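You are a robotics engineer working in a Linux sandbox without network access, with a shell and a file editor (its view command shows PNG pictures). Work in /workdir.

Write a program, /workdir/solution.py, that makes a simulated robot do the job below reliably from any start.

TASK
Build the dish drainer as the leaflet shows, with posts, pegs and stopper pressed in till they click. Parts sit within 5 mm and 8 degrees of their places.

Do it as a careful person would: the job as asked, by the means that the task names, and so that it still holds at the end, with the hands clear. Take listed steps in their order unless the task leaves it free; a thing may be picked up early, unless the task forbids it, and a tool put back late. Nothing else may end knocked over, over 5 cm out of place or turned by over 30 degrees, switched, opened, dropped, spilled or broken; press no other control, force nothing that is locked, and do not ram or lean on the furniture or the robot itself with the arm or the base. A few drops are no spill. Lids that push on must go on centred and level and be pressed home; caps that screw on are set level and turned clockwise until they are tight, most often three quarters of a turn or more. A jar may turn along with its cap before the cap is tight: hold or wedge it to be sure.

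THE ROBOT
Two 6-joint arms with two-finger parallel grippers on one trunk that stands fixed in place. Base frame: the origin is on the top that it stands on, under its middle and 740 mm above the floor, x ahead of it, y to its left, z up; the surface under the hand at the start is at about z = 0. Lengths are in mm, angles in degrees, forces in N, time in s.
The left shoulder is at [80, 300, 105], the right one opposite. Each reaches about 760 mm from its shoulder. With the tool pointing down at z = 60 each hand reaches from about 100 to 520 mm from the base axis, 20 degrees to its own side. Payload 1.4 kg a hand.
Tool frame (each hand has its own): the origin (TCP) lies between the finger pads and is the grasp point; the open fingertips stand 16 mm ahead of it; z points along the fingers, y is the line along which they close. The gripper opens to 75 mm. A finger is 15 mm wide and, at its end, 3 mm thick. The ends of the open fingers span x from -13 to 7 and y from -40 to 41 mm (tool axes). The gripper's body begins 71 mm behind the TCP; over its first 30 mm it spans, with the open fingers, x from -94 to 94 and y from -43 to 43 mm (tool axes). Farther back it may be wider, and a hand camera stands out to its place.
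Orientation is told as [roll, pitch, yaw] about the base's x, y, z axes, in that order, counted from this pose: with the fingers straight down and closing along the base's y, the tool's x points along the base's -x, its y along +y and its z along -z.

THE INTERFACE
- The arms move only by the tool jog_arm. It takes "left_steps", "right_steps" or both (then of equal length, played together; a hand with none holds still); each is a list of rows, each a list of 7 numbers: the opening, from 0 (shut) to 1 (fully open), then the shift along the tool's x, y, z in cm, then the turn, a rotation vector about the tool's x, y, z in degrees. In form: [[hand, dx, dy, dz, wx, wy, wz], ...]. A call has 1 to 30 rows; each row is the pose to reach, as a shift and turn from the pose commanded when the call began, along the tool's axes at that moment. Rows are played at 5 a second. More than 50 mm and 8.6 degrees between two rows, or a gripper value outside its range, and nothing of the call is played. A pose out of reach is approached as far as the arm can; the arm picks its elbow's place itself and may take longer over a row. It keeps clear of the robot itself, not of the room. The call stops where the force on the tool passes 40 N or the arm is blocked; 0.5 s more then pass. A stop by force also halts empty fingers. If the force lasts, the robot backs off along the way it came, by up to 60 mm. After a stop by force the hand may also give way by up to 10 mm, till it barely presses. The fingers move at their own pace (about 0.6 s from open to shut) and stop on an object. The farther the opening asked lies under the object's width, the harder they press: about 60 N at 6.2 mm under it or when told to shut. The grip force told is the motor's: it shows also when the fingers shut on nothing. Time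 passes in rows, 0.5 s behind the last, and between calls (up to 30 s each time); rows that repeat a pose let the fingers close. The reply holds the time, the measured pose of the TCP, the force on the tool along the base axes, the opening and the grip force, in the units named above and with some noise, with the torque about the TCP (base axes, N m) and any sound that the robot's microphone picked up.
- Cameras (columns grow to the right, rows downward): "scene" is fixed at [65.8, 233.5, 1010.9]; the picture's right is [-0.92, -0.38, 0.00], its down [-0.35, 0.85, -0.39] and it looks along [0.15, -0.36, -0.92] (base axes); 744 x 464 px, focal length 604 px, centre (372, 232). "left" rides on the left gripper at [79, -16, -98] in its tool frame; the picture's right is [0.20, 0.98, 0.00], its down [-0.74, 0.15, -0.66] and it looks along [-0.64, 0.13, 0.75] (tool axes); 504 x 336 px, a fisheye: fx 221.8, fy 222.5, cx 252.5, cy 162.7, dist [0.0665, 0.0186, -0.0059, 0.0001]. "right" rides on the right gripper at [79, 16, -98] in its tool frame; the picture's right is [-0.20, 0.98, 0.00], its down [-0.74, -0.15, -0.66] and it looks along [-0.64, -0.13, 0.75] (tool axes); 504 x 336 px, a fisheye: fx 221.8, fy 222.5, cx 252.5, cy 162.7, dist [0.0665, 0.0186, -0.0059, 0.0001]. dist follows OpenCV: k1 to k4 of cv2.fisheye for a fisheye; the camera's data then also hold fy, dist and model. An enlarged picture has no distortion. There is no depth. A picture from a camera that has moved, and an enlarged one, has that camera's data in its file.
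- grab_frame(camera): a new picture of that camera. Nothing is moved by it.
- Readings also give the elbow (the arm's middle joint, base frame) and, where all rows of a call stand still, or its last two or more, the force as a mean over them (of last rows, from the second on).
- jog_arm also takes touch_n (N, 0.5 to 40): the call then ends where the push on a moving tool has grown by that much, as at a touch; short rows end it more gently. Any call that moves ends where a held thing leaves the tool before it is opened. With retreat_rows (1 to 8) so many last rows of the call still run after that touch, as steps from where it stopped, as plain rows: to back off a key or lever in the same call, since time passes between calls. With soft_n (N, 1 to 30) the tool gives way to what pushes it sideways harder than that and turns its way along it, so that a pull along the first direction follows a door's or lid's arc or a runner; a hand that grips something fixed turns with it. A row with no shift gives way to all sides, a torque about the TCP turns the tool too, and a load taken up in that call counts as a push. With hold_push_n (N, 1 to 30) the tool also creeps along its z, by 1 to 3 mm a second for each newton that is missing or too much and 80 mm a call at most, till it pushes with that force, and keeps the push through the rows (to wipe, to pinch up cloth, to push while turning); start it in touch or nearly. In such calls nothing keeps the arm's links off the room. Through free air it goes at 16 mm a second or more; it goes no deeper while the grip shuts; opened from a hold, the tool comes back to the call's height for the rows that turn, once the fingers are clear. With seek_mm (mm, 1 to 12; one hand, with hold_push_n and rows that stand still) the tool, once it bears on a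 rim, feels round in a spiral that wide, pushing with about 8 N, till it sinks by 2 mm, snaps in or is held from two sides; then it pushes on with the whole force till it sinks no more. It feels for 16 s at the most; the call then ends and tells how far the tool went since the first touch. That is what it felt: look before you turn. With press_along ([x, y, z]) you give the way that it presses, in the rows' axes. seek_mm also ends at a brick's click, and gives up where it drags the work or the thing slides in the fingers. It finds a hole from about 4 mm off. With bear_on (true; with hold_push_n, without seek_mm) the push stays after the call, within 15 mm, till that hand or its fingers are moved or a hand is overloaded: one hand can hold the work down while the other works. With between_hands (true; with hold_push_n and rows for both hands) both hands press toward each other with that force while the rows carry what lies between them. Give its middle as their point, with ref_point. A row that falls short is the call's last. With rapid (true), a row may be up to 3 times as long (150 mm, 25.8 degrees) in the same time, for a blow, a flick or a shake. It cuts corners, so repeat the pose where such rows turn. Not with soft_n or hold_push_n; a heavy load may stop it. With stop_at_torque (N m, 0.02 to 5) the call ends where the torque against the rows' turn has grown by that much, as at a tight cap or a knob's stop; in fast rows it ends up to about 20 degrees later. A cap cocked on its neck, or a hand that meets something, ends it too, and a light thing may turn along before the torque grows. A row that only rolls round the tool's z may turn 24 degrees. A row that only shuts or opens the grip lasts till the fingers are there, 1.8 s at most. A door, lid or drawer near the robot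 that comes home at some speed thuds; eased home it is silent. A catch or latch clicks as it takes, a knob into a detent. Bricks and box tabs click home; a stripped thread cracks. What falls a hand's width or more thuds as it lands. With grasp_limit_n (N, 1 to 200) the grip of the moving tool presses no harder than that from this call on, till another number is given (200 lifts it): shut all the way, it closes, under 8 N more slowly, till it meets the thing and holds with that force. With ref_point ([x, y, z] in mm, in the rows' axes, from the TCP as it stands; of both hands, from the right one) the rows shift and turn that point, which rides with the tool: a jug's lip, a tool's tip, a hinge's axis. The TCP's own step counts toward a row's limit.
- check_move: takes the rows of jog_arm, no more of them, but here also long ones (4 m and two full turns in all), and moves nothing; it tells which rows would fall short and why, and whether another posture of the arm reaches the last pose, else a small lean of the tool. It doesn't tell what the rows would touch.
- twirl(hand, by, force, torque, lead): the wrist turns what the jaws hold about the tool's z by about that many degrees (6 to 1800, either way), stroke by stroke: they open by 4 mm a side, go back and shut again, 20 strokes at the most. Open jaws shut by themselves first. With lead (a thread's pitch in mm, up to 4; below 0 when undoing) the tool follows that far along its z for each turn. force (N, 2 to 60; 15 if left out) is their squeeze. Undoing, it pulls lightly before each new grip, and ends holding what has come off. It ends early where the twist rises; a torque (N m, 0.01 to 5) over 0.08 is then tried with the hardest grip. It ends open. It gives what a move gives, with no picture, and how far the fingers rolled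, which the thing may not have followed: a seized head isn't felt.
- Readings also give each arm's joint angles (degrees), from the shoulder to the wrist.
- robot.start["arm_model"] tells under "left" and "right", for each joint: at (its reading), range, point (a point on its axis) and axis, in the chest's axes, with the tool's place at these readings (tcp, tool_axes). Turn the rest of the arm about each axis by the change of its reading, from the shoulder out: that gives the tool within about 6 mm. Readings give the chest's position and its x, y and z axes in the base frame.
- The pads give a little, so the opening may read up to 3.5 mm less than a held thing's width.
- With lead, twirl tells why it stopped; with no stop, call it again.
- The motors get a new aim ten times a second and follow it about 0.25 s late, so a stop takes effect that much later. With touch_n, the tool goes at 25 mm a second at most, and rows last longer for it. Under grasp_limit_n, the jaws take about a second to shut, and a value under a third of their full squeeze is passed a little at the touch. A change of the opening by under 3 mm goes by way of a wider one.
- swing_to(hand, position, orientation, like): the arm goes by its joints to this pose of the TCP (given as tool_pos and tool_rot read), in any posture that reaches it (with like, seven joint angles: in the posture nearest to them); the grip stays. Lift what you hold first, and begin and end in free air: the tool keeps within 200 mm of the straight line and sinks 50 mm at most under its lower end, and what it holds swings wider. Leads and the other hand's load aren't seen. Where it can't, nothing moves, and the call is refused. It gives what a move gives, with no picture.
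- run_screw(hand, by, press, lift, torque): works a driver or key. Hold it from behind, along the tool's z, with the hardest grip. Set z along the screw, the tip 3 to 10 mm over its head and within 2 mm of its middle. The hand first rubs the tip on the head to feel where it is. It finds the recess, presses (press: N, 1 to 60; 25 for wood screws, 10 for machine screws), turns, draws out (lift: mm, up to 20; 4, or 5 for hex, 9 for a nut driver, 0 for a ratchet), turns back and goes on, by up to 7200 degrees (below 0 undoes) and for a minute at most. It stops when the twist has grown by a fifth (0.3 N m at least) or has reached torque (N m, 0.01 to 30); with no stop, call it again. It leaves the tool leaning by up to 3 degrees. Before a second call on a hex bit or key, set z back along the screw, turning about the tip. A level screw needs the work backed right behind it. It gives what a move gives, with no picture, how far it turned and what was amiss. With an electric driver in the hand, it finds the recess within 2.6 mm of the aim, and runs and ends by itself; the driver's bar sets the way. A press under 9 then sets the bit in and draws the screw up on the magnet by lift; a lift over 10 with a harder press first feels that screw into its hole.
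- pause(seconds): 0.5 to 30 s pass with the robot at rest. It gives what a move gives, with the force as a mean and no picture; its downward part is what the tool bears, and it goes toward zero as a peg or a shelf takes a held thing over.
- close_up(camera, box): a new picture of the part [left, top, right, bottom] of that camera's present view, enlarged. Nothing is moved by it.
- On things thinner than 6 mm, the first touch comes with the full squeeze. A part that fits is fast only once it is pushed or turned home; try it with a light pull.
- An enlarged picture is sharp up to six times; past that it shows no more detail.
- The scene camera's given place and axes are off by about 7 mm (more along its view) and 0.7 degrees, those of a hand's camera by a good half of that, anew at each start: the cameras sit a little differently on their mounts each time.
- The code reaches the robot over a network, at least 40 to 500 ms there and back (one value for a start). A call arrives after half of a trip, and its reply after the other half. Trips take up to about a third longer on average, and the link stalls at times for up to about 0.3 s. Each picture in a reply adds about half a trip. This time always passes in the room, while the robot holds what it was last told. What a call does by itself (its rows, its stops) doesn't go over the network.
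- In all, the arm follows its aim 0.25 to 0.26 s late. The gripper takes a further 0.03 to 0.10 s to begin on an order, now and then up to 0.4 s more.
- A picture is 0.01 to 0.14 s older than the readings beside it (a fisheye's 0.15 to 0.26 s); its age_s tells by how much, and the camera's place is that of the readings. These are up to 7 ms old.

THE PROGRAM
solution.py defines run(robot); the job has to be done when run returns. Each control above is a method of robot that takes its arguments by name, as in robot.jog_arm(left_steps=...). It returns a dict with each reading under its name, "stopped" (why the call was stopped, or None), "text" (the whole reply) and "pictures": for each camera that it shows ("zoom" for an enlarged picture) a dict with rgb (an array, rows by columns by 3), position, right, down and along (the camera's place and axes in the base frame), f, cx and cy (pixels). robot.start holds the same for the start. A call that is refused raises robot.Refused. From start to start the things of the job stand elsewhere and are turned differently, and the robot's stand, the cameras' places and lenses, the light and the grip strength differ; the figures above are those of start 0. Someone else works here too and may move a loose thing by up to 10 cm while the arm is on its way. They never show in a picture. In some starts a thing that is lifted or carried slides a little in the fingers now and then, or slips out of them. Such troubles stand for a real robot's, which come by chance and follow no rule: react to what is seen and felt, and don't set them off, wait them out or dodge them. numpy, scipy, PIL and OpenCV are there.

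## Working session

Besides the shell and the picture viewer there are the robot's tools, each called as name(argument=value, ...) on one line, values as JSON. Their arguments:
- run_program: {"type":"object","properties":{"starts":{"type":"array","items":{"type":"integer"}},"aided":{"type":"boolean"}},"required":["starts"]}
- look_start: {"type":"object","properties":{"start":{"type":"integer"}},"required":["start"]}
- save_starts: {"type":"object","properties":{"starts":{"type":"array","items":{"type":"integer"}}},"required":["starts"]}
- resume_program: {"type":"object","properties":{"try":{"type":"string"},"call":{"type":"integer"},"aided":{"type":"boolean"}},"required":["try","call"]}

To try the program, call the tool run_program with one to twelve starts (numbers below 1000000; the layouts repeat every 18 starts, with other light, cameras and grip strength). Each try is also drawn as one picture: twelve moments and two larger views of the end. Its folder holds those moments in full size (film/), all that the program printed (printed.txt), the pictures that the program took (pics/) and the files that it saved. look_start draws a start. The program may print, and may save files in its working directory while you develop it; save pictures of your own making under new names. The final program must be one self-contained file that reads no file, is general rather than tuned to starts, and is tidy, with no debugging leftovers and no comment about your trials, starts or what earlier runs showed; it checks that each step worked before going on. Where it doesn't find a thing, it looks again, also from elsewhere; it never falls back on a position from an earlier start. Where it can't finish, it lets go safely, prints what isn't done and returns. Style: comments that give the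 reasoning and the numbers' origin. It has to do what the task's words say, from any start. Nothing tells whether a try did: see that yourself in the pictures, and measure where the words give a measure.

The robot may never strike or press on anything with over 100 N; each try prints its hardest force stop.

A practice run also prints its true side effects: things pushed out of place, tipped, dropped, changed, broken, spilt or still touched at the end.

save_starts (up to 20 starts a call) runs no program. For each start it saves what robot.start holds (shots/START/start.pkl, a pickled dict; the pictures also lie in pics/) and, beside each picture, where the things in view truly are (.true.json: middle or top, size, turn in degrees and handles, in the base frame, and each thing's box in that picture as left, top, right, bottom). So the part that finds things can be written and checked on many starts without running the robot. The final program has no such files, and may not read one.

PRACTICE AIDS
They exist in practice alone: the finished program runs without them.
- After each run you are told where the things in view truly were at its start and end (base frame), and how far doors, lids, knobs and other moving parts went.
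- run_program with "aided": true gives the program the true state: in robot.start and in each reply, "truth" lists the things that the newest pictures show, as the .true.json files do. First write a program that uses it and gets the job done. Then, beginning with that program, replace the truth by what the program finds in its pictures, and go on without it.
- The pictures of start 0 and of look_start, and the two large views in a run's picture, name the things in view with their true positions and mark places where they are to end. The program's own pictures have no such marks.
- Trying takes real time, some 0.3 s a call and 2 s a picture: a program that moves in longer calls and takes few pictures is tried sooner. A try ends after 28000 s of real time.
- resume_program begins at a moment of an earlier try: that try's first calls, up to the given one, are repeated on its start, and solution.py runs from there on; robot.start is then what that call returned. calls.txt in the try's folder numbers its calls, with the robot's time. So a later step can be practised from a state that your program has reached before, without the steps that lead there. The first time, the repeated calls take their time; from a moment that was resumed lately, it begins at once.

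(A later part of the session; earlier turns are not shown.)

```bash
cd /workdir; sed -n 60,92p src/j_job.py; cat src/i_look.py
```

```text
    def measure_above(self):
        """A rail's ends stick out from under the hand, so the scene camera's close-ups can show them."""
        scene = self.job.look('scene')
        for point in self.watched():
            if scene.shows(point + ring(14, 0, 8)).mean() > 0.6:
                self.measure(self.job.zoom(scene, point, 60), close=True)
        log(' above', np.round(self.misses(), 1).tolist(), round(self.doubt(), 2))  # dbg

    def measure_aside(self):
        """One camera is unsure along its line of sight; the other hand's looks across that line."""
        job, other, point = self.job, self.job.other(self.hand), self.watched()[0]
        if self.helper:
            shot = job.look(other.name)
        else:
            own = self.arm.camera.pose()[:3, 3]
            shot = job.view(point, 280.0, [other], own) or job.view(point, 420.0, [other], own)
        if shot:
            self.helper = other
            job.correct(shot)
            if self.kind in RAILS:
                self.measure(shot)
            self.measure(job.zoom(shot, point, 55), close=True)
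        log(' aside', np.round(self.misses(), 1).tolist(), round(self.doubt(), 2), bool(shot))  # dbg

    def aim(self):
        """Comes down to 4 mm over the rim, again and again till the camera finds it well within the catch."""
        for turn in range(4):
            self.hand.approach(self.at(self.depth + HOVER), self.at(self.depth + 4))
            log(' aim ', np.round(self.misses(), 1).tolist())  # dbg
            # So near the dark hole, the part's own outline is misleading.
            self.measure(self.job.look(self.hand.name), load=False)
            log(' tips', np.round(self.misses(), 1).tolist(), round(self.doubt(), 2))  # dbg


# ---------------------------------------------------------------- looking

NUDGED = spread((1.5, 1.5, 0.1), (0.05, 0.05, 0.5))  # how far a thing shifts as it is worked on
STRAYED = spread((7, 7, 2), (0.5, 0.5, 4))           # how far round its place a picture is searched
GRIPPED = spread((0.9, 0.4, 1.1), (2.0, 0.6, 0.6))   # a part in the fingers, in the tool's axes
SLID = spread((4, 1, 5), (3, 8, 2))                  # the same, if it has slid


def in_hand(cov, part):
    """A covariance along the tool's axes, for the part that the tool holds."""
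    return moved_to(cov, inv(part.relative()))


class Lookout:
    """Takes pictures, moves the hands' cameras to good views, and keeps the belief up to date."""

    def __init__(self, robot):
        self.robot, self.world = robot, World(robot.start)
        self.hands = {name: Hand(robot, self.world, name) for name in BASES}
        self.views = 0  # seeds the choice of views, so that a second look comes from elsewhere

    def other(self, hand):
        return next(h for h in self.hands.values() if h is not hand)

    def park(self, hand, heading=None, way=None):
        """Draws a hand in, clear of the other arm and of the `way` that one is about to go."""
        postures = self.world.other(hand.arm).true_angles()[None] if way is None else way
        try:
            hand.travel(parking(self.world, hand.arm, heading, postures), rest=0)
        except Trouble:  # it stays where it is, and the other arm's routes go round it
            log(' park failed', sys.exc_info()[1])  # dbg
            pass

    def go(self, hand, q):
        """Travels to a posture. The other arm steps out of the way, unless it holds something."""
        arm, other = hand.arm, self.other(hand)
        way = np.linspace(arm.true_angles(), q, 5)
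        if not other.arm.held and arm_gap(other.arm, other.arm.true_angles()[None], arm, way)[0] < 70:
            self.park(other, way=way)
        hand.travel(q)

    def draw_near(self, hand, goal, thing):
        """Travels to the tool pose goal() by that thing; if that is tight for what is known, with a look from above first."""
        arm = hand.arm
        q = angles(arm.base, goal())
        doubt = self.world.doubt(arm, q, thing)
        room = Room(self.world, arm, other_arm=False).gaps(q[None], max(hand.grip, arm.opening), arm.load()).min()
        log(' near', round(doubt, 1), round(room, 1))  # dbg
        if room < 4 * doubt - 3:
            self.go(hand, lifted(arm.base, q, 45))
            self.correct(self.look(hand.name))
        self.go(hand, angles(arm.base, goal()))

    def look(self, camera):
        pic = self.robot.grab_frame(camera=camera)['pictures'][camera]
        arm = self.world.arms.get(camera)
        if arm:  # the arm may have crept on since its last reading
            arm.absorb(View.placed(pic) @ inv(arm.camera.local))
        shot = Shot(self.world, camera, pic)
        keep(self, shot, pic)  # dbg
        return shot

    def zoom(self, shot, point, size):
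        """A close-up of a picture just taken, which shows `size` mm round that point."""
        half = max(size * shot.view.f[0] / np.linalg.norm(point - shot.pose()[:3, 3]), 35)
        middle = np.clip(shot.pixels(point), half, [shot.view.w - half, shot.view.h - half])
        box = [int(v) for v in np.r_[middle - half, middle + half]]
        pic = self.robot.close_up(camera=shot.name, box=box)['pictures']['zoom']
        close = Shot(self.world, shot.name, pic, shot)
        keep(self, close, pic)  # dbg
        return close

    def view(self, point, distance=380.0, hands=None, unlike=None):
        """A picture of that point from whichever free hand gets the better view; None if neither gets there."""
        self.views += 1
        options = [(vantage(self.world, hand.arm, point, self.views, distance, unlike), hand)
                   for hand in hands or self.hands.values() if not hand.arm.held]
        for _, q, hand in sorted([(*found, hand) for found, hand in options if found], key=lambda option: option[0]):
            try:
                self.go(hand, q)
                if hand.grip < 75:  # out of the picture's middle
                    hand.fingers(75.0)
                return self.look(hand.name)
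            except Trouble:
                log(' view failed', sys.exc_info()[1])  # dbg
                continue
        return None

    def observe(self, shot, thing, wider=None, along=(), least=0.45):
        """Corrects the belief by the thing's edges; `wider` is how far it may have strayed meanwhile."""
        world = self.world
        fit = world.match(shot, thing, along=along)
        if wider is not None and (fit.share < 0.75 or thing.kind in RAILS):
            other = world.match(shot, thing, wider, along)
            # A rail that has shifted lengthwise still matches in all but its ends.
            needed = 0.05 if thing.kind in RAILS else 0.12
            if other.share > max(fit.share + needed, least) and other.count > fit.count + 3 and other.surprise < 20:
                log('  WIDER', thing.kind, round(fit.share, 2), fit.count)  # dbg
                thing.loosen(wider)
                fit = other
        before = inv(shot.pose()) @ thing.pose()  # dbg
        if fit.shows(least):
            world.accept(shot, thing, fit)
        log('  see', shot.name, thing.kind, round(fit.share, 2), fit.count, twist(before, fit.T) * [1, 1, 1, 57, 57, 57], thing.pose()[:3, 3], fit.shows(least))  # dbg
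        return fit

    def observe_loose(self, shot, thing, least=0.45):
        """The same for a thing on the table, with what stands in it."""
        return self.observe(shot, thing, level(STRAYED, thing.pose()), self.world.standing_in(thing), least)

    def in_sight(self, shot, thing):
        corners = np.vstack(thing.shape.pieces)
        return shot.shows(apply(thing.pose(), np.vstack([corners, (corners + corners.mean(0)) / 2]))).mean()

    def landmarks(self, shot, least):
        """The things on the table of which the picture should show that share."""
        return [t for t in self.world.loose() if t.known and t is not self.world.leaflet and self.in_sight(shot, t) > least]

    def correct(self, shot, but=None):
        """Corrects the camera's arm, and the things, by all that is in sight."""
        for thing in self.landmarks(shot, 0.4):
            if thing is not but:
                self.observe(shot, thing, along=self.world.standing_in(thing), least=0.5)

    def review(self, shot, but=(), reach=2000.0):
        """Notices which of the things within reach of the camera have been moved."""
        for thing in self.landmarks(shot, 0.6):
            if thing not in but and gap(thing.pose(), shot.pose())[0] < reach:
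                fit = self.world.match(shot, thing, along=self.world.standing_in(thing))
                if fit.share < 0.6: log('  review', shot.name, thing.kind, round(fit.share, 2), fit.total)  # dbg
                if fit.share < 0.45 and self.observe_loose(shot, thing, 0.6).denies():
                    log('  LOST', thing.kind)  # dbg
                    thing.lose()

    def missing(self):
        return [t for t in self.world.loose() if not t.known and not t.given_up]

    def take_stock(self, shot):
        """Corrects the known things by this picture, and looks for the others in it."""
        world, failed = self.world, set()
        self.correct(shot)
        find_jars(world, shot)
        for thing in self.missing():
            # The leaflet is found by the tray, and its pictures could pass for the smaller parts.
            needs = {'leaflet': world.tray, 'stopper': world.leaflet, 'short rail': world.leaflet}.get(thing.kind)
            if thing.astray:
                search_stray(world, shot, thing)
            elif needs not in self.missing() and thing.kind not in failed and not search(world, shot, thing):
                failed.add(thing.kind)
        show(self, shot)  # dbg

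    def overview(self, scene=None):
        """A scene picture of the whole table: the arms step aside twice."""
        for headings in ({'left': 40, 'right': 70}, {'right': -50, 'left': -10}):
            for name, heading in headings.items():
                self.park(self.hands[name], heading)
            shot = self.look('scene')
            scene = shot.fill_from(scene) if scene else shot
        return scene

    def least_seen(self, sought, doubt):
        """The middle of the piece of table where the sought thing most likely is, given what was seen of each."""
        world, x, y = self.world, GRID[..., 0], GRID[..., 1]
        free = (x > -40) & (x < 560) & (y > world.right_edge() + 10) & (y < min([jar[1] for jar in world.jars] + [380]))
        likely = 0.02 + (sought.last is not None and np.exp(-((GRID - sought.last[:2, 3]) ** 2).sum(-1) / 150 ** 2))
        things = [] if sought.astray else world.known()  # a dropped part may lie on other things
        solids = FEET['left'] + FEET['right'] + MAST + [s for t in things for s in placed(t.kind, t.pose())]
        free[free] = solid_gaps(np.c_[GRID[free], np.full(free.sum(), 10.0), np.zeros(free.sum())], solids) > 5
        blurred = cv2.GaussianBlur(doubt * free * likely, (0, 0), 40 / CELL)
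        return np.r_[GRID[np.unravel_index((blurred * free).argmax(), x.shape)], 10]

    def look_round(self, scene):
        """Takes stock in a scene picture, then looks from above at hints, or where least was seen, till nothing is missing."""
        world, doubt, shot = self.world, np.ones(GRID.shape[:2]), scene
        for turn in range(20):
            if shot:
                strays = [t for t in self.missing() if t.astray]
                self.take_stock(shot)
                close = 1.0 if shot is scene else np.linalg.norm(GRID - shot.pose()[:2, 3], axis=-1) < 330
                doubt *= 1 - (0.6 if strays else 0.9) * close * from_above(shot, unexplained(world, shot), 10)
            world.leaflet.given_up |= turn == 8  # it is then kept clear of wherever it could be
            if not self.missing():
                return
            sought = max(self.missing(), key=lambda t: t.hint[0])
            if sought.hint[1] is not None and turn % 3 != 2:
                at, sought.hint = sought.hint[1], (0.0, None)
            else:
                at = self.least_seen(sought, doubt)
            log(' look at', at, [t.kind for t in self.missing()])  # dbg
            doubt *= 1 - 0.6 * (np.linalg.norm(GRID - at[:2], axis=-1) < 70)
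            shot = self.view(at, 280.0 if sought.astray and sought.kind != 'long rail' else 380.0,
                             unlike=sought.shots[0].pose()[:3, 3] if sought.shots else None)
        lost = self.missing()
        for thing in lost:
            thing.given_up = True
        raise Trouble('not found: ' + ', '.join(t.kind for t in lost))

    def survey(self):
        world = self.world
        for name in BASES:
            world.calibrate(Shot(world, name, self.robot.start['pictures'][name]))
        scene = Shot(world, 'scene', self.robot.start['pictures']['scene'])
        find_jars(world, scene)
        find_wall(world, scene)
        for hand in self.hands.values():  # up, before anything is known of what stands round the hands
            hand.rise(190)
        scene = self.overview(scene)
        find_jars(world, scene)
        find_wall(world, scene)
        self.look_round(scene)
        # Each arm's errors are learnt from a safe height before it goes down.
        for name, thing in (('left', world.holder), ('right', world.tray)):
            shot = self.view(thing.pose()[:3, 3] - [30, 0, 0], hands=[self.hands[name]])
            if shot:
                self.take_stock(shot)
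```

```bash
cd /workdir; cat src/g_plan.py
```

```text
# ---------------------------------------------------------------- planning

FAR = 40.0    # gaps wider than this don't matter
HOVER = 14.0  # a part arrives this far above its hole
# A rail is let go a little above its seat, since the fingertips reach almost to its underside.
EARLY = {'long rail': 1.0, 'short rail': 4.5}


def solid_gaps(balls, solids):
    gaps = np.full(len(balls), FAR)
    for T, half, r in solids:
        d = np.abs((balls[:, :3] - T[:3, 3]) @ T[:3, :3]) - half
        gaps = np.minimum(gaps, np.linalg.norm(np.maximum(d, 0), axis=1) + np.minimum(d.max(1), 0) - r - balls[:, 3])
    return gaps


def placed(kind, T):
    return [(T @ S, half, r) for S, half, r in SOLIDS[kind]]


def hidden(world, point, eyes, but):
    """Which of these cameras have a known thing in their line of sight to the point."""
    line = (point + unit(eyes - point)[:, None] * np.arange(15, 150, 5)[:, None]).reshape(-1, 3)
    solids = [solid for t in world.known() if t is not but and gap(t.pose(), pose(point))[0] < 200
              for solid in placed(t.kind, t.pose())]
    return solid_gaps(np.c_[line, np.zeros(len(line))], solids).reshape(len(eyes), -1).min(1) < 4


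class Room:
    """All that one arm has to keep clear of, as groups of solids."""

    def __init__(self, world, arm, but=(), other_arm=True):
        self.arm = arm
        things = [t for t in world.known() if t not in but and t.parent is not arm]
        other = world.other(arm)
        groups = [placed(t.kind, t.pose()) for t in things]
        groups += [MAST, FEET[other.name]]
        if other_arm:
            groups.append([slab(b[:3], [b[3] + 15] * 3, b[3] + 15) for b in other.bulk(other.true_angles(), False)])
        else:  # wherever it is sent, its upper arm stands about here
            groups.append([rod(other.base + [0, 0, 100], other.base + [0, 0, 400], 125)])
        if world.jars:  # the jars, and beyond them the rest of that kit with its leaflet
            edge = min(jar[1] for jar in world.jars)
            groups += [placed('jar', flat(x, y)) for x, y, _ in world.jars]
            groups.append([slab((420, edge + 330, 0), (280, 300, 140)), slab((640, edge + 300, 0), (110, 300, 270))])
        if not world.leaflet.known:  # its foot is nowhere nearer than 480
            groups += [placed('leaflet', flat(480, y)) for y in (-400, 0, 400)]
        a, b = world.wall or np.array([(0, -440, 0), (1, -440, 0)])  # if unseen, as near as the arm's foot allows
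        groups.append([slab(a - (0, 95, 0), (900, 100, 2000), 0, rz(math.degrees(math.atan2(*(b - a)[1::-1]))))])
        groups.append([slab((780, 0, 0), (100, 2000, 2000))])  # the back wall, nowhere nearer than 680
        self.groups = groups
        self.bounds = []
        for solids in groups:
            reach = np.array([[T[:3, 3] + s * (np.abs(T[:3, :3]) @ half + r) for s in (-1, 1)] for T, half, r in solids])
            self.bounds.append((reach[:, 0].min(0) - FAR, reach[:, 1].max(0) + FAR))

    def gaps(self, q, opening, load=None):
        """For each posture: the gap to each group, to the arm's own foot and upper arm, and to the table."""
        hand, limbs = self.arm.balls(q, opening)
        frames = links(self.arm.base, q)
        if load is not None:
            hand = np.concatenate([hand, carried(frames[6], load)], 1)
        balls = np.concatenate([hand, limbs], 1).reshape(-1, 4)
        low, high = (balls[:, :3] - balls[:, 3:]).T, (balls[:, :3] + balls[:, 3:]).T
        columns = []
        for solids, (lo, hi) in zip(self.groups, self.bounds):
            near = np.flatnonzero((low[2] < hi[2]) & (high[0] > lo[0]) & (low[0] < hi[0]) & (high[1] > lo[1]) & (low[1] < hi[1]))
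            gaps = np.full(len(balls), FAR)
            if len(near):
                gaps[near] = solid_gaps(balls[near], solids)
            columns.append(gaps.reshape(len(q), -1).min(1))
        columns.append(solid_gaps(hand.reshape(-1, 4), FEET[self.arm.name]).reshape(len(q), -1).min(1))
        up = (hand[..., :3] - frames[1][:, None, :3, 3]) @ frames[1][:, :3, :3]
        up[..., 2] -= np.clip(up[..., 2], 0, UPPER)
        columns.append((np.linalg.norm(up, axis=-1) - hand[..., 3] - 51).min(1))  # with the margin that the robot keeps
        columns.append((hand[..., 2] - hand[..., 3]).min(1) + 1.5)  # fingertips may graze the table
        return np.minimum(np.stack(columns, 1), FAR)

    def leeway(self, q):
        return leeway(q - self.arm.belief.x[self.arm.own[:6]])

    def detours(self, start, goal):
        """Via points to try: none; up to one level and across; and ever wilder ones by chance."""
        base, rng, tries = self.arm.base, np.random.default_rng(0), [[]]
        ends = [(q, links(base, q)[6]) for q in (start, goal)]
        for level in np.arange(min(T[2, 3] for _, T in ends) + 15, 330, 15):
            rises = [(q, T, level - T[2, 3]) for q, T in ends if level > T[2, 3] + 5]
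            swung = [lifted(base, q, rise) for q, _, rise in rises]
            plumb = [angles(base, raised(T, rise)) for _, T, rise in rises]
            tries += [[a if self.leeway(a) > 3 else b for a, b in zip(plumb, swung)], swung]
        for k in range(400):  # raising the shoulder or the elbow lifts the hand
            size = math.radians(3 + k / 8)
            lifts = [-size * rng.uniform([0, -0.3, -0.5, 0, 0, 0], [0, 1.3, 1.3, 0, 0, 0])
                     + size * rng.normal(size=6) * [0.2, 0, 0, 0.4, 0.3, 0.5] * (k % 2) for _ in range(2)]
            shares = rng.uniform(0, 0.3, 2) * (k % 3 == 0)
            tries.append([start + shares[0] * (goal - start) + lifts[0], goal + shares[1] * (start - goal) + lifts[1]])
        return [np.array([start, *[np.clip(v, JOINT_LOW + 0.1, JOINT_HIGH - 0.1) for v in vias], goal]) for vias in tries]

    def route(self, start, goal, opening, load):
        """A free way from start to goal, as legs of joint angles with the gap at each; None if there is none."""
        base, ends = self.arm.base, np.array([start, goal])
        end_gaps = self.gaps(ends, opening, load).min(1)
        if end_gaps[1] < -4:
            log('  route blocked', np.round(self.gaps(ends, opening, load)[1]))  # dbg
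            return None
        end_points, least = links(base, ends)[6][:, :3, 3], min(end_gaps.min() - 1.5, 6)

        def leg(a, b, step):
            q = np.linspace(a, b, int(sweep(base, a, b) / step) + 2)
            return q, self.gaps(q, opening, load).min(1)

        def lack(q, gaps):
            """The mm missing to a gap of 22. Near an end that is itself tight, it is enough for the gap to grow."""
            away = np.linalg.norm(links(base, q)[6][:, None, :3, 3] - end_points, axis=-1)
            return max((np.minimum((end_gaps + 0.12 * away).min(1) - 1.5, 22) - gaps).max(), 0) + 100 * (gaps.min() < least)

        def effort(stops):
            """What a way's height and winding are worth in such mm. A part is carried low, as it may fall."""
            return links(base, stops)[6][:, 2, 3].max() / (15 if len(load) else 50) + np.abs(np.diff(stops, axis=0)).sum()

        best = np.inf, None
        for cost, stops in sorted([(effort(stops), stops) for stops in self.detours(start, goal)], key=lambda way: way[0]):
            if cost >= best[0]:
                break
            worst = 0.0
            for step in (14, 5):  # coarsely first, which rules most ways out
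                legs = []
                for a, b in zip(stops, stops[1:]):
                    if cost + worst < best[0]:
                        legs.append(leg(a, b, step))
                        worst = max(worst, lack(*legs[-1]))
            if cost + worst < best[0]:
                best = cost + worst, legs
        log('  route', len(best[1]), round(max(lack(*l) for l in best[1]), 1), round(min(g.min() for _, g in best[1]), 1), end_gaps, end_points[:, 2], round(max(links(base, q)[6][:, 2, 3].max() for q, _ in best[1])), len(load) > 0)  # dbg
        return best[1] if min(gaps.min() for _, gaps in best[1]) >= least else None


def sweep(base, a, b):
    """About how far, in mm, the hand's parts travel from posture a to b."""
    T = links(base, np.linspace(a, b, 4))[6]
    shift = np.linalg.norm(np.diff(T[:, :3, 3], axis=0), axis=1).sum()
    return max(shift, 160 * np.abs(b - a).max())


class Grasp:
    """The tool's pose in the part's frame, the part's width there, and how much less it is liked."""

    def __init__(self, kind, G, width, cost, spare=6.0):
        self.kind, self.G, self.width, self.cost = kind, G, width, cost
        self.opening = min(width + 2 * spare, 75.0)

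    def moved(self, G):
        return Grasp(self.kind, G, self.width, self.cost, (self.opening - self.width) / 2)

    @cached_property
    def back(self):
        """How far back along its axis the open hand is clear of the part by more than it may be off."""
        balls = finger_balls(self.opening)
        balls = np.vstack([balls, balls * [1, 0, 1, 1]])
        return next((d for d in range(30, 90, 6)
                     if solid_gaps(carried(self.G @ pose((0, 0, -d)), balls), SOLIDS[self.kind]).min() > 10), 90)

    @cached_property
    def balls(self):
        """The hand, open and shut, in the part's frame. Its big parts get a margin."""
        palm = palm_balls(self.opening, 0) + [0, 0, 0, 10]
        return carried(self.G, np.vstack([finger_balls(self.opening), finger_balls(self.width), palm]))


def rail_grasps(kind, step, leans, width, height, turn):
    """Across a rail that is that wide and high as it lies, with the fingertips 3 mm short of the table."""
    hole, found = TIPS[kind][0, 0], []
    for x in np.linspace(4 - hole, hole - 4, int(2 * hole / step) + 1):
        for lean in leans:
            z = 3 + 16 * math.cos(math.radians(lean)) + 6 * abs(math.sin(math.radians(lean))) - height / 2
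            # Near the middle, an error in the hand's turn counts least; the camera sees 80 mm to its side.
            cost = (lean / 30) ** 2 + (x / 75) ** 2 + 0.7 * soft(x + hole, 70, 100) + abs(turn) / 30
            found.append(Grasp(kind, pose((x, 0, RAIL / 2), rx(turn)) @ tool_pose((0, 0, z), 0, lean), width, cost, 4.0))
    return found


def upright_grasps(kind):
    found = []
    if kind in PLUGGED:
        # Height, width there, and a cost: high grips guide the plug less well and are for tight places.
        spots = {'post': [(44, 16, 0)], 'peg': [(50, 15.7, 0), (68, 15, 0.3), (86, 14.5, 0.8)],
                 'stopper': [(38, 14.4, 0), (42, 14.4, 2), (46, 14.4, 5)]}[kind]
        found = [Grasp(kind, tool_pose((0, 0, height), 0, lean), width, cost + ((lean - 12) / 18) ** 2, 4 if cost > 1 else 6)
                 for height, width, cost in spots for lean in (-20, -10, 0, 5, 10, 20, 28, 35, 42, 50)]
    elif kind == 'hoop':  # across the top bar, about which the hand may also roll
        for y, z, rolls in ((0, 74, (0, 15, -15, 30, -30, 42, -42)), (-30, 69, (0,)), (30, 69, (0,))):
            found += [Grasp(kind, pose((0, y, z), ry(roll)) @ tool_pose((0, 0, 0), 90, lean), 10,
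                            ((lean - 5) / 25) ** 2 + (roll / 25) ** 2 + abs(y) / 30, 4.5)
                      for roll in rolls for lean in (-30, -15, 0, 10, 20, 30, 40)]
    elif kind == 'cup':  # round the whole cup, or pinching one wall
        for yaw, half in ((0, 27), (90, 23)):
            for lean in (-30, -15, 0, 12, 24, 35, 45):
                cost = ((lean - 8) / 25) ** 2
                found.append(Grasp(kind, tool_pose((0, 0, 74), yaw, lean), 2 * half, cost))
                found += [Grasp(kind, flat(0, 0, yaw) @ tool_pose((0, s * (half - 1.5), 79), 0, lean), 2.5, cost + 1.5, 7)
                          for s in (1, -1)]
    else:
        found = rail_grasps(kind, 14, (-30, -15, 0, 12, 24, 35, 45), 18, RAIL, 0)
    return found


def lying_grasps(kind):
    """Grasps for a part that has toppled. The other hand then has to take it over."""
    if kind in RAILS:
        return [g for turn in (90, -90) for g in rail_grasps(kind, 39, (-25, 0, 25), RAIL, 18, turn)]
    # Where on the part, the hand's heading, the width there, and how high that spot lies above the table.
    spots = {'stopper': [((0, 0, 4), 0, 10, 11), ((0, 0, 30), 0, 14.4, 7.5)],
             'post': [((0, 0, z), 0, width, 8) for z, width in ((5, 10), (24, 16), (43, 16), (72, 8.2))],
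             'peg': [((0, 0, z), 0, width, 7.5) for z, width in ((24, 16.7), (55, 15.5), (88, 14.4))],
             'hoop': [((0, y, z), 0, 10, 5.5) for y in (LEG, -LEG) for z in (25, 45)],
             'cup': [((0, 0, z), yaw, width, 20) for z in (18, 50) for yaw, width in ((0, 51), (90, 43))]}[kind]
    found = []
    for at, yaw, width, height in spots:
        for slant in (-30, -15, 0, 15, 30):
            reach = min((height - 1 - 6 * abs(math.sin(math.radians(slant)))) / math.cos(math.radians(slant)), 16)
            found += [Grasp(kind, tool_pose(at, yaw, side * (90 + slant)) @ pose((0, 0, reach - 16)), width,
                            3 + (slant / 25) ** 2, 5) for side in (1, -1)]
    if kind == 'hoop':
        found += [Grasp(kind, pose((0, 0, 75.5), ry(roll)) @ tool_pose((0, 0, 12.5), 90, lean), 10, 3.5, 5)
                  for roll in (90, -90) for lean in (-15, 0, 15)]
    if kind == 'cup':  # upside down
        found += [Grasp(kind, tool_pose((0, 0, 8), yaw, 180 + slant), width, 3 + (slant / 25) ** 2)
                  for yaw, width in ((0, 50), (90, 42)) for slant in (-30, -15, 0, 15, 30)]
    return found


@cache
def grasps(kind):
    return upright_grasps(kind) + lying_grasps(kind)


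def spins(kind, step):
    """The turns after which a part looks the same."""
    return np.array([flat(0, 0, a) for a in np.arange(0, 360, step if kind in PLUGGED else 180)])


def crowding(gaps, ease):
    """A cost for gaps under 10 mm. The last column is the table, which fingertips may come close to."""
    blocked = (gaps.min(1) < 0.5 - ease) | (gaps[:, -1] < -2.5)
    eased = gaps + np.eye(gaps.shape[1])[-1] * 7
    return np.where(blocked, np.inf, 6 * (np.maximum(1 - eased / 10, 0) ** 2).sum(1))


def rate(world, arm, part, T, options, lift, ease=0.0):
    """For each grasp: the cost of handling the part at pose T, and the best of its spins.

    All shapes have a few mm of margin; `ease` gives up that much of it, and some of the joints' leeway.
    """
    turns, bold = spins(part.kind, 7.5 if ease else 15), min(ease, 3)
    room = Room(world, arm, [part], other_arm=False)
    costs = np.full((len(options), len(turns)), np.inf)
    own = placed(part.kind, T)
    for k, grasp in enumerate(options):
        at, balls = T @ turns @ grasp.G, carried(T @ turns, grasp.balls[grasp.balls[:, 3] < 12])
        ok = np.flatnonzero((at[:, 2, 2] < -0.55) & ((balls[..., 2] - balls[..., 3]).min(1) > -1 - bold))
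        if not len(ok):
            continue
        steps = [at @ pose((0, 0, -share * grasp.back)) for share in (0, 0.5, 1)] + [raised(at, lift / 2), raised(at, lift)]
        q = angles(arm.base, np.array(steps))
        room_left = room.leeway(q).min(0)
        ok = ok[room_left[ok] > 4 - bold]
        if not len(ok):
            continue
        cost = 3 * soft(room_left[ok], 18, 4) ** 2 + ((q[0, ok, 4:] / [0.8, 1.6]) ** 2).sum(1)
        empty = q[:3, ok].reshape(-1, 6)
        itself = solid_gaps(arm.balls(empty, grasp.opening)[0].reshape(-1, 4), own).reshape(3, len(ok), -1).min((0, 2))
        gaps = np.vstack([room.gaps(empty, grasp.opening), room.gaps(q[3:, ok].reshape(-1, 6), grasp.width)])
        cost += crowding(gaps.reshape(5, len(ok), -1).min(0), ease)
        if part.kind in PLUGGED:  # the hand's camera should see the plug
            cost += 4 * hidden(world, T[:3, 3] + (0, 0, lift - 5), (steps[-1][ok] @ arm.camera.local)[:, :3, 3], part)
        costs[k, ok] = np.where(itself > 1 - bold, cost, np.inf)
    return costs.min(1), turns[costs.argmin(1)]


def lift_of(part):
    """How far a part has to rise to be clear of its hole, or of what it rests on."""
    return 12 + (DEPTH[part.kind] if part.parent or part.astray else 10)


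def rate_putting(world, arm, part, seat, options, ease=0.0):
    early = EARLY.get(part.kind, 0.0)
    return rate(world, arm, part, raised(world.tray.pose() @ seat, early), options, DEPTH[part.kind] + HOVER - early, ease)


def ball_gap(A, B):
    return (cdist(A[:, :3], B[:, :3]) - A[:, 3:] - B[:, 3]).min()


def sharing(first, second):
    """For each spin of the second grasp: the cost of having both hands on the part."""
    gaps = np.array([ball_gap(first.balls, B) for B in carried(spins(first.kind, 45), second.balls)])
    return np.where(gaps > 1, 10 + 8 * soft(gaps, 14, 0) ** 2, np.inf)


@cache
def sharing_table(kind):
    options = grasps(kind)
    table = np.full((len(options),) * 2, np.inf)
    for i, j in zip(*np.triu_indices(len(options), 1)):
        table[i, j] = table[j, i] = sharing(options[i], options[j]).min()
    return table


def onward(world, arm, part, seat, handovers, ease):
    """For each grasp in this arm: the cost of getting the part into its seat with up to so many handovers."""
    options = grasps(part.kind)
    costs = rate_putting(world, arm, part, seat, options, ease)[0]
    if handovers:
        later = onward(world, world.other(arm), part, seat, handovers - 1, ease)
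        costs = np.minimum(costs, (sharing_table(part.kind) + later).min(1))
    return costs + [grasp.cost for grasp in options]


class Plan:
    """One arm takes a part; `spin` turns the part's frame to the grasp's. In a handover, the giver has a posture too."""

    def __init__(self, cost, part, arm, grasp, spin, giving=None):
        self.cost, self.part, self.arm, self.grasp, self.spin, self.giving = cost, part, arm, grasp, spin, giving
        self.back = grasp.back if giving is None else grasp.back + 25

    def at(self, short=0.0):
        """The tool's pose at the grasp, or that far short of it."""
        return self.part.pose() @ self.spin @ self.grasp.G @ pose((0, 0, -short))

    def opening(self, world):
        """The opening that leaves the fingers as far from the part as from its neighbours, up to 9 mm."""
        if self.giving is not None:
            return self.grasp.opening
        room = Room(world, self.arm, [self.part], other_arm=False)
        q = angles(self.arm.base, np.array([self.at(share * self.back) for share in (0, 0.5, 1)]))
        options = np.minimum(np.linspace(self.grasp.opening, self.grasp.width + 18, 6), 75)
        return float(max(options, key=lambda wide: min((wide - self.grasp.width) / 2, room.gaps(q, wide)[:, :-1].min() - 2)))


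def plan_picking(world, part, seat, handovers, ease, tried):
    """The cheapest way over both arms and all grasps to pick up a part for that seat, or None.

    `tried` counts how often each arm and grasp has been planned for that seat; repeats cost more.
    """
    best, options = None, grasps(part.kind)
    for arm in world.arms.values():
        total, turns = rate(world, arm, part, part.pose(), options, lift_of(part), ease)
        if np.isfinite(total).any():
            total += onward(world, arm, part, seat, handovers, ease) + [1.5 * tried.count((arm, g)) for g in options]
            k = int(total.argmin())
            if np.isfinite(total[k]) and (best is None or total[k] < best.cost):
                best = Plan(float(total[k]), part, arm, options[k], turns[k])
    return best


def meeting_place(world, giver, held, grasp, spin):
    """A plan for the other arm to take the giver's part with that grasp, somewhere in the air; or None."""
    taker, part, n = world.other(giver), giver.held, 6000
    rng = np.random.default_rng(0)
    T = np.tile(np.eye(4), (n, 1, 1))
    T[:, :3, :3], T[:, :3, 3] = Rotation.random(n, rng).as_matrix(), rng.uniform((220, -120, 150), (380, 120, 300), (n, 3))
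    back = pose((0, 0, -grasp.back - 25))
    moves = [(arm, angles(arm.base, np.array([T @ G, T @ G @ back])), Room(world, arm, [part], False))
             for arm, G in ((giver, held.G), (taker, spin @ grasp.G))]
    room_left = np.min([room.leeway(q).min(0) for _, q, room in moves], 0)
    # Low and near the robot, a part that falls does least harm.
    cost = 3 * soft(room_left, 45, 8) ** 2 + T[:, 2, 3] / 150 + T[:, 0, 3] / 150
    for k in np.argsort(np.where(room_left > 8, cost, np.inf))[:min(80, (room_left > 8).sum())]:
        giving, (taking, waiting) = moves[0][1][0, k], moves[1][1][:, k]
        if (all(room.gaps(q[:, k], 60, arm.load()).min() > 25 for arm, q, room in moves)
                and ball_gap(np.vstack(taker.balls(waiting, grasp.opening)), giver.bulk(giving, False)) > 19
                and ball_gap(taker.balls(taking, grasp.opening)[1], giver.bulk(giving)) > 25
                and ball_gap(giver.balls(giving, held.opening)[1], taker.bulk(taking)) > 25):
            return Plan(float(cost[k]), part, taker, grasp, spin, giving)
    return None


def plan_handover(world, giver, held, seat):
    """How the other arm takes over the giver's part so that it gets nearer to its seat, or None."""
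    part = giver.held
    options, turns = grasps(part.kind), spins(part.kind, 45)
    shared = np.array([sharing(held, grasp) for grasp in options])
    for ease in (0.0, 3.0):
        total = shared + onward(world, world.other(giver), part, seat, 1, ease)[:, None]
        for k in np.argsort(total, axis=None)[:min(30, np.isfinite(total).sum())]:
            plan = meeting_place(world, giver, held, options[k // len(turns)], turns[k % len(turns)])
            if plan:
                return plan
    return None


def plan_unloading(world, arm, standing):
    """A tool pose that brings the held part down to just above an empty piece of the table, or None.

    With `standing` the part is upright there; else it comes down as it is held.
    """
    spots = GRID[::10, ::10].reshape(-1, 2)
    spots = spots[(spots[:, 0] > 110) & (spots[:, 1] < world.left_edge() - 70) & (np.linalg.norm(spots - arm.base[:2], axis=1) < 520)]
    facing = np.array([flat(*p, math.degrees(math.atan2(*(p - arm.base[:2])[::-1]))) for p in spots])
    if standing:
        holds = [flat(0, 0, turn) @ inv(arm.held.relative()) for turn in range(0, 360, 20)]
    else:
        holds = [tool_pose((0, 0, 0), turn, lean) for lean in (0, 20) for turn in range(-90, 91, 30)]
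    balls, room, best = np.vstack([arm.load(), finger_balls(arm.opening)]), Room(world, arm, other_arm=False), (-9, None)
    for hold in holds:
        down = carried(hold, balls)
        T = facing @ raised(hold, 1.5 - (down[:, 2] - down[:, 3]).min())
        q = angles(arm.base, np.array([T, raised(T, 50)]))
        ok = np.flatnonzero(room.leeway(q).min(0) > 8)
        if len(ok):
            gaps = room.gaps(q[:, ok].reshape(-1, 6), arm.opening + 14, arm.load())[:, :-1].reshape(2, len(ok), -1).min((0, 2))
            # Roomy, at a handy reach, and towards the middle, where both arms get at it.
            merit = (gaps - np.abs(spots[ok, 1]) / 100 - np.abs(np.linalg.norm(spots[ok] - arm.base[:2], axis=1) - 340) / 15
                     - 3 * (q[0, ok, 4:] ** 2).sum(1))
            merit[gaps < 4] = -np.inf
            best = max(best, (merit.max(), T[ok[merit.argmax()]]), key=lambda option: option[0])
    return best[1]


def vantage(world, arm, point, seed, distance, unlike=None):
    """A posture from which the hand's camera has the point in plain view, with its cost; or None.

    It looks past the other arm if that one is at work, and from another side than a camera at `unlike`.
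    """
    rng, n = np.random.default_rng(seed), 5000
    other = world.other(arm)
    slant, far = np.radians(rng.uniform(0, 65 if other.held else 50, n)), distance * rng.uniform(0.75, 1.3, n)
    looks = Rotation.from_euler('ZYZ', np.c_[rng.uniform(0, 2 * np.pi, n), np.pi - slant,
                                             rng.uniform(0, 2 * np.pi, n)]).as_matrix()
    C = np.tile(np.eye(4), (n, 1, 1))
    C[:, :3, 3] = point - looks[:, :, 2] * far[:, None]
    C[:, :3, :3] = looks @ rx(-19)  # the clear part of the picture lies 19 degrees above its middle
    T = C @ inv(arm.camera.local)
    q = angles(arm.base, T)
    room = Room(world, arm, other_arm=bool(other.held))
    cost = ((slant / 0.45) ** 2 + ((far / distance - 1) / 0.25) ** 2 + ((q[:, 4:] / [0.7, 2.0]) ** 2).sum(1)
            + 0.4 * np.abs(q - arm.q).max(1) + 4 * soft(-arm.side * T[:, 1, 3], 0, 150) + rng.uniform(0, 0.5, n))
    if unlike is not None:
        cost += 8 * soft(looks[:, :, 2] @ unit(point - unlike), 0.6, 0.95)
    # At 150 mm the fingers pass over all that may stand unseen on the table.
    ok = np.flatnonzero((room.leeway(q) > 6) & (T[:, 2, 3] > 150) & (T[:, 0, 3] < 480))
    if other.held:
        balls = np.vstack(other.balls(other.true_angles(), other.opening))
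        along = np.maximum((point - balls[:, :3]) @ looks[ok, :, 2].T, 0)
        aside = np.sqrt(np.maximum(((point - balls[:, :3]) ** 2).sum(1)[:, None] - along ** 2, 0))
        ok = ok[(aside - balls[:, 3:] > 6 + 0.08 * along).all(0)]
    if unlike is not None and len(ok):
        cost[ok] += 12 * hidden(world, point, C[ok, :3, 3], other.held)
    ok = ok[np.argsort(cost[ok])[:150]]
    if len(ok):
        ok = ok[room.gaps(q[ok], 75).min(1) > 25]
    return (float(cost[ok[0]]), q[ok[0]]) if len(ok) else None


def arm_gap(a, qa, b, qb):
    """The least gap between arm a in each of its postures and arm b in any of its own."""
    return np.array([ball_gap(A, b.bulk(qb).reshape(-1, 4)) for A in a.bulk(qa)])


def parking(world, arm, heading, postures):
    """A high, drawn-in posture near that heading which leaves the other arm room for its postures."""
    q = np.radians([[h, shoulder, elbow, 92, 0, 0] for h in range(-90, 91, 10) for shoulder, elbow in ((-14, 92), (-45, 90))])
    want = 0.5 * (arm.q[0] + 0.3 * arm.side) if heading is None else math.radians(heading)
    gaps = Room(world, arm, other_arm=False).gaps(q, 75, arm.load()).min(1)
    cost = np.abs(q[:, 0] - want) - 0.3 * q[:, 1] + 10 * soft(gaps, 35, 0) ** 2 + 100 * (gaps < 8)
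    return q[(cost + 10 * soft(arm_gap(arm, q, world.other(arm), postures), 120, 0) ** 2).argmin()]
```

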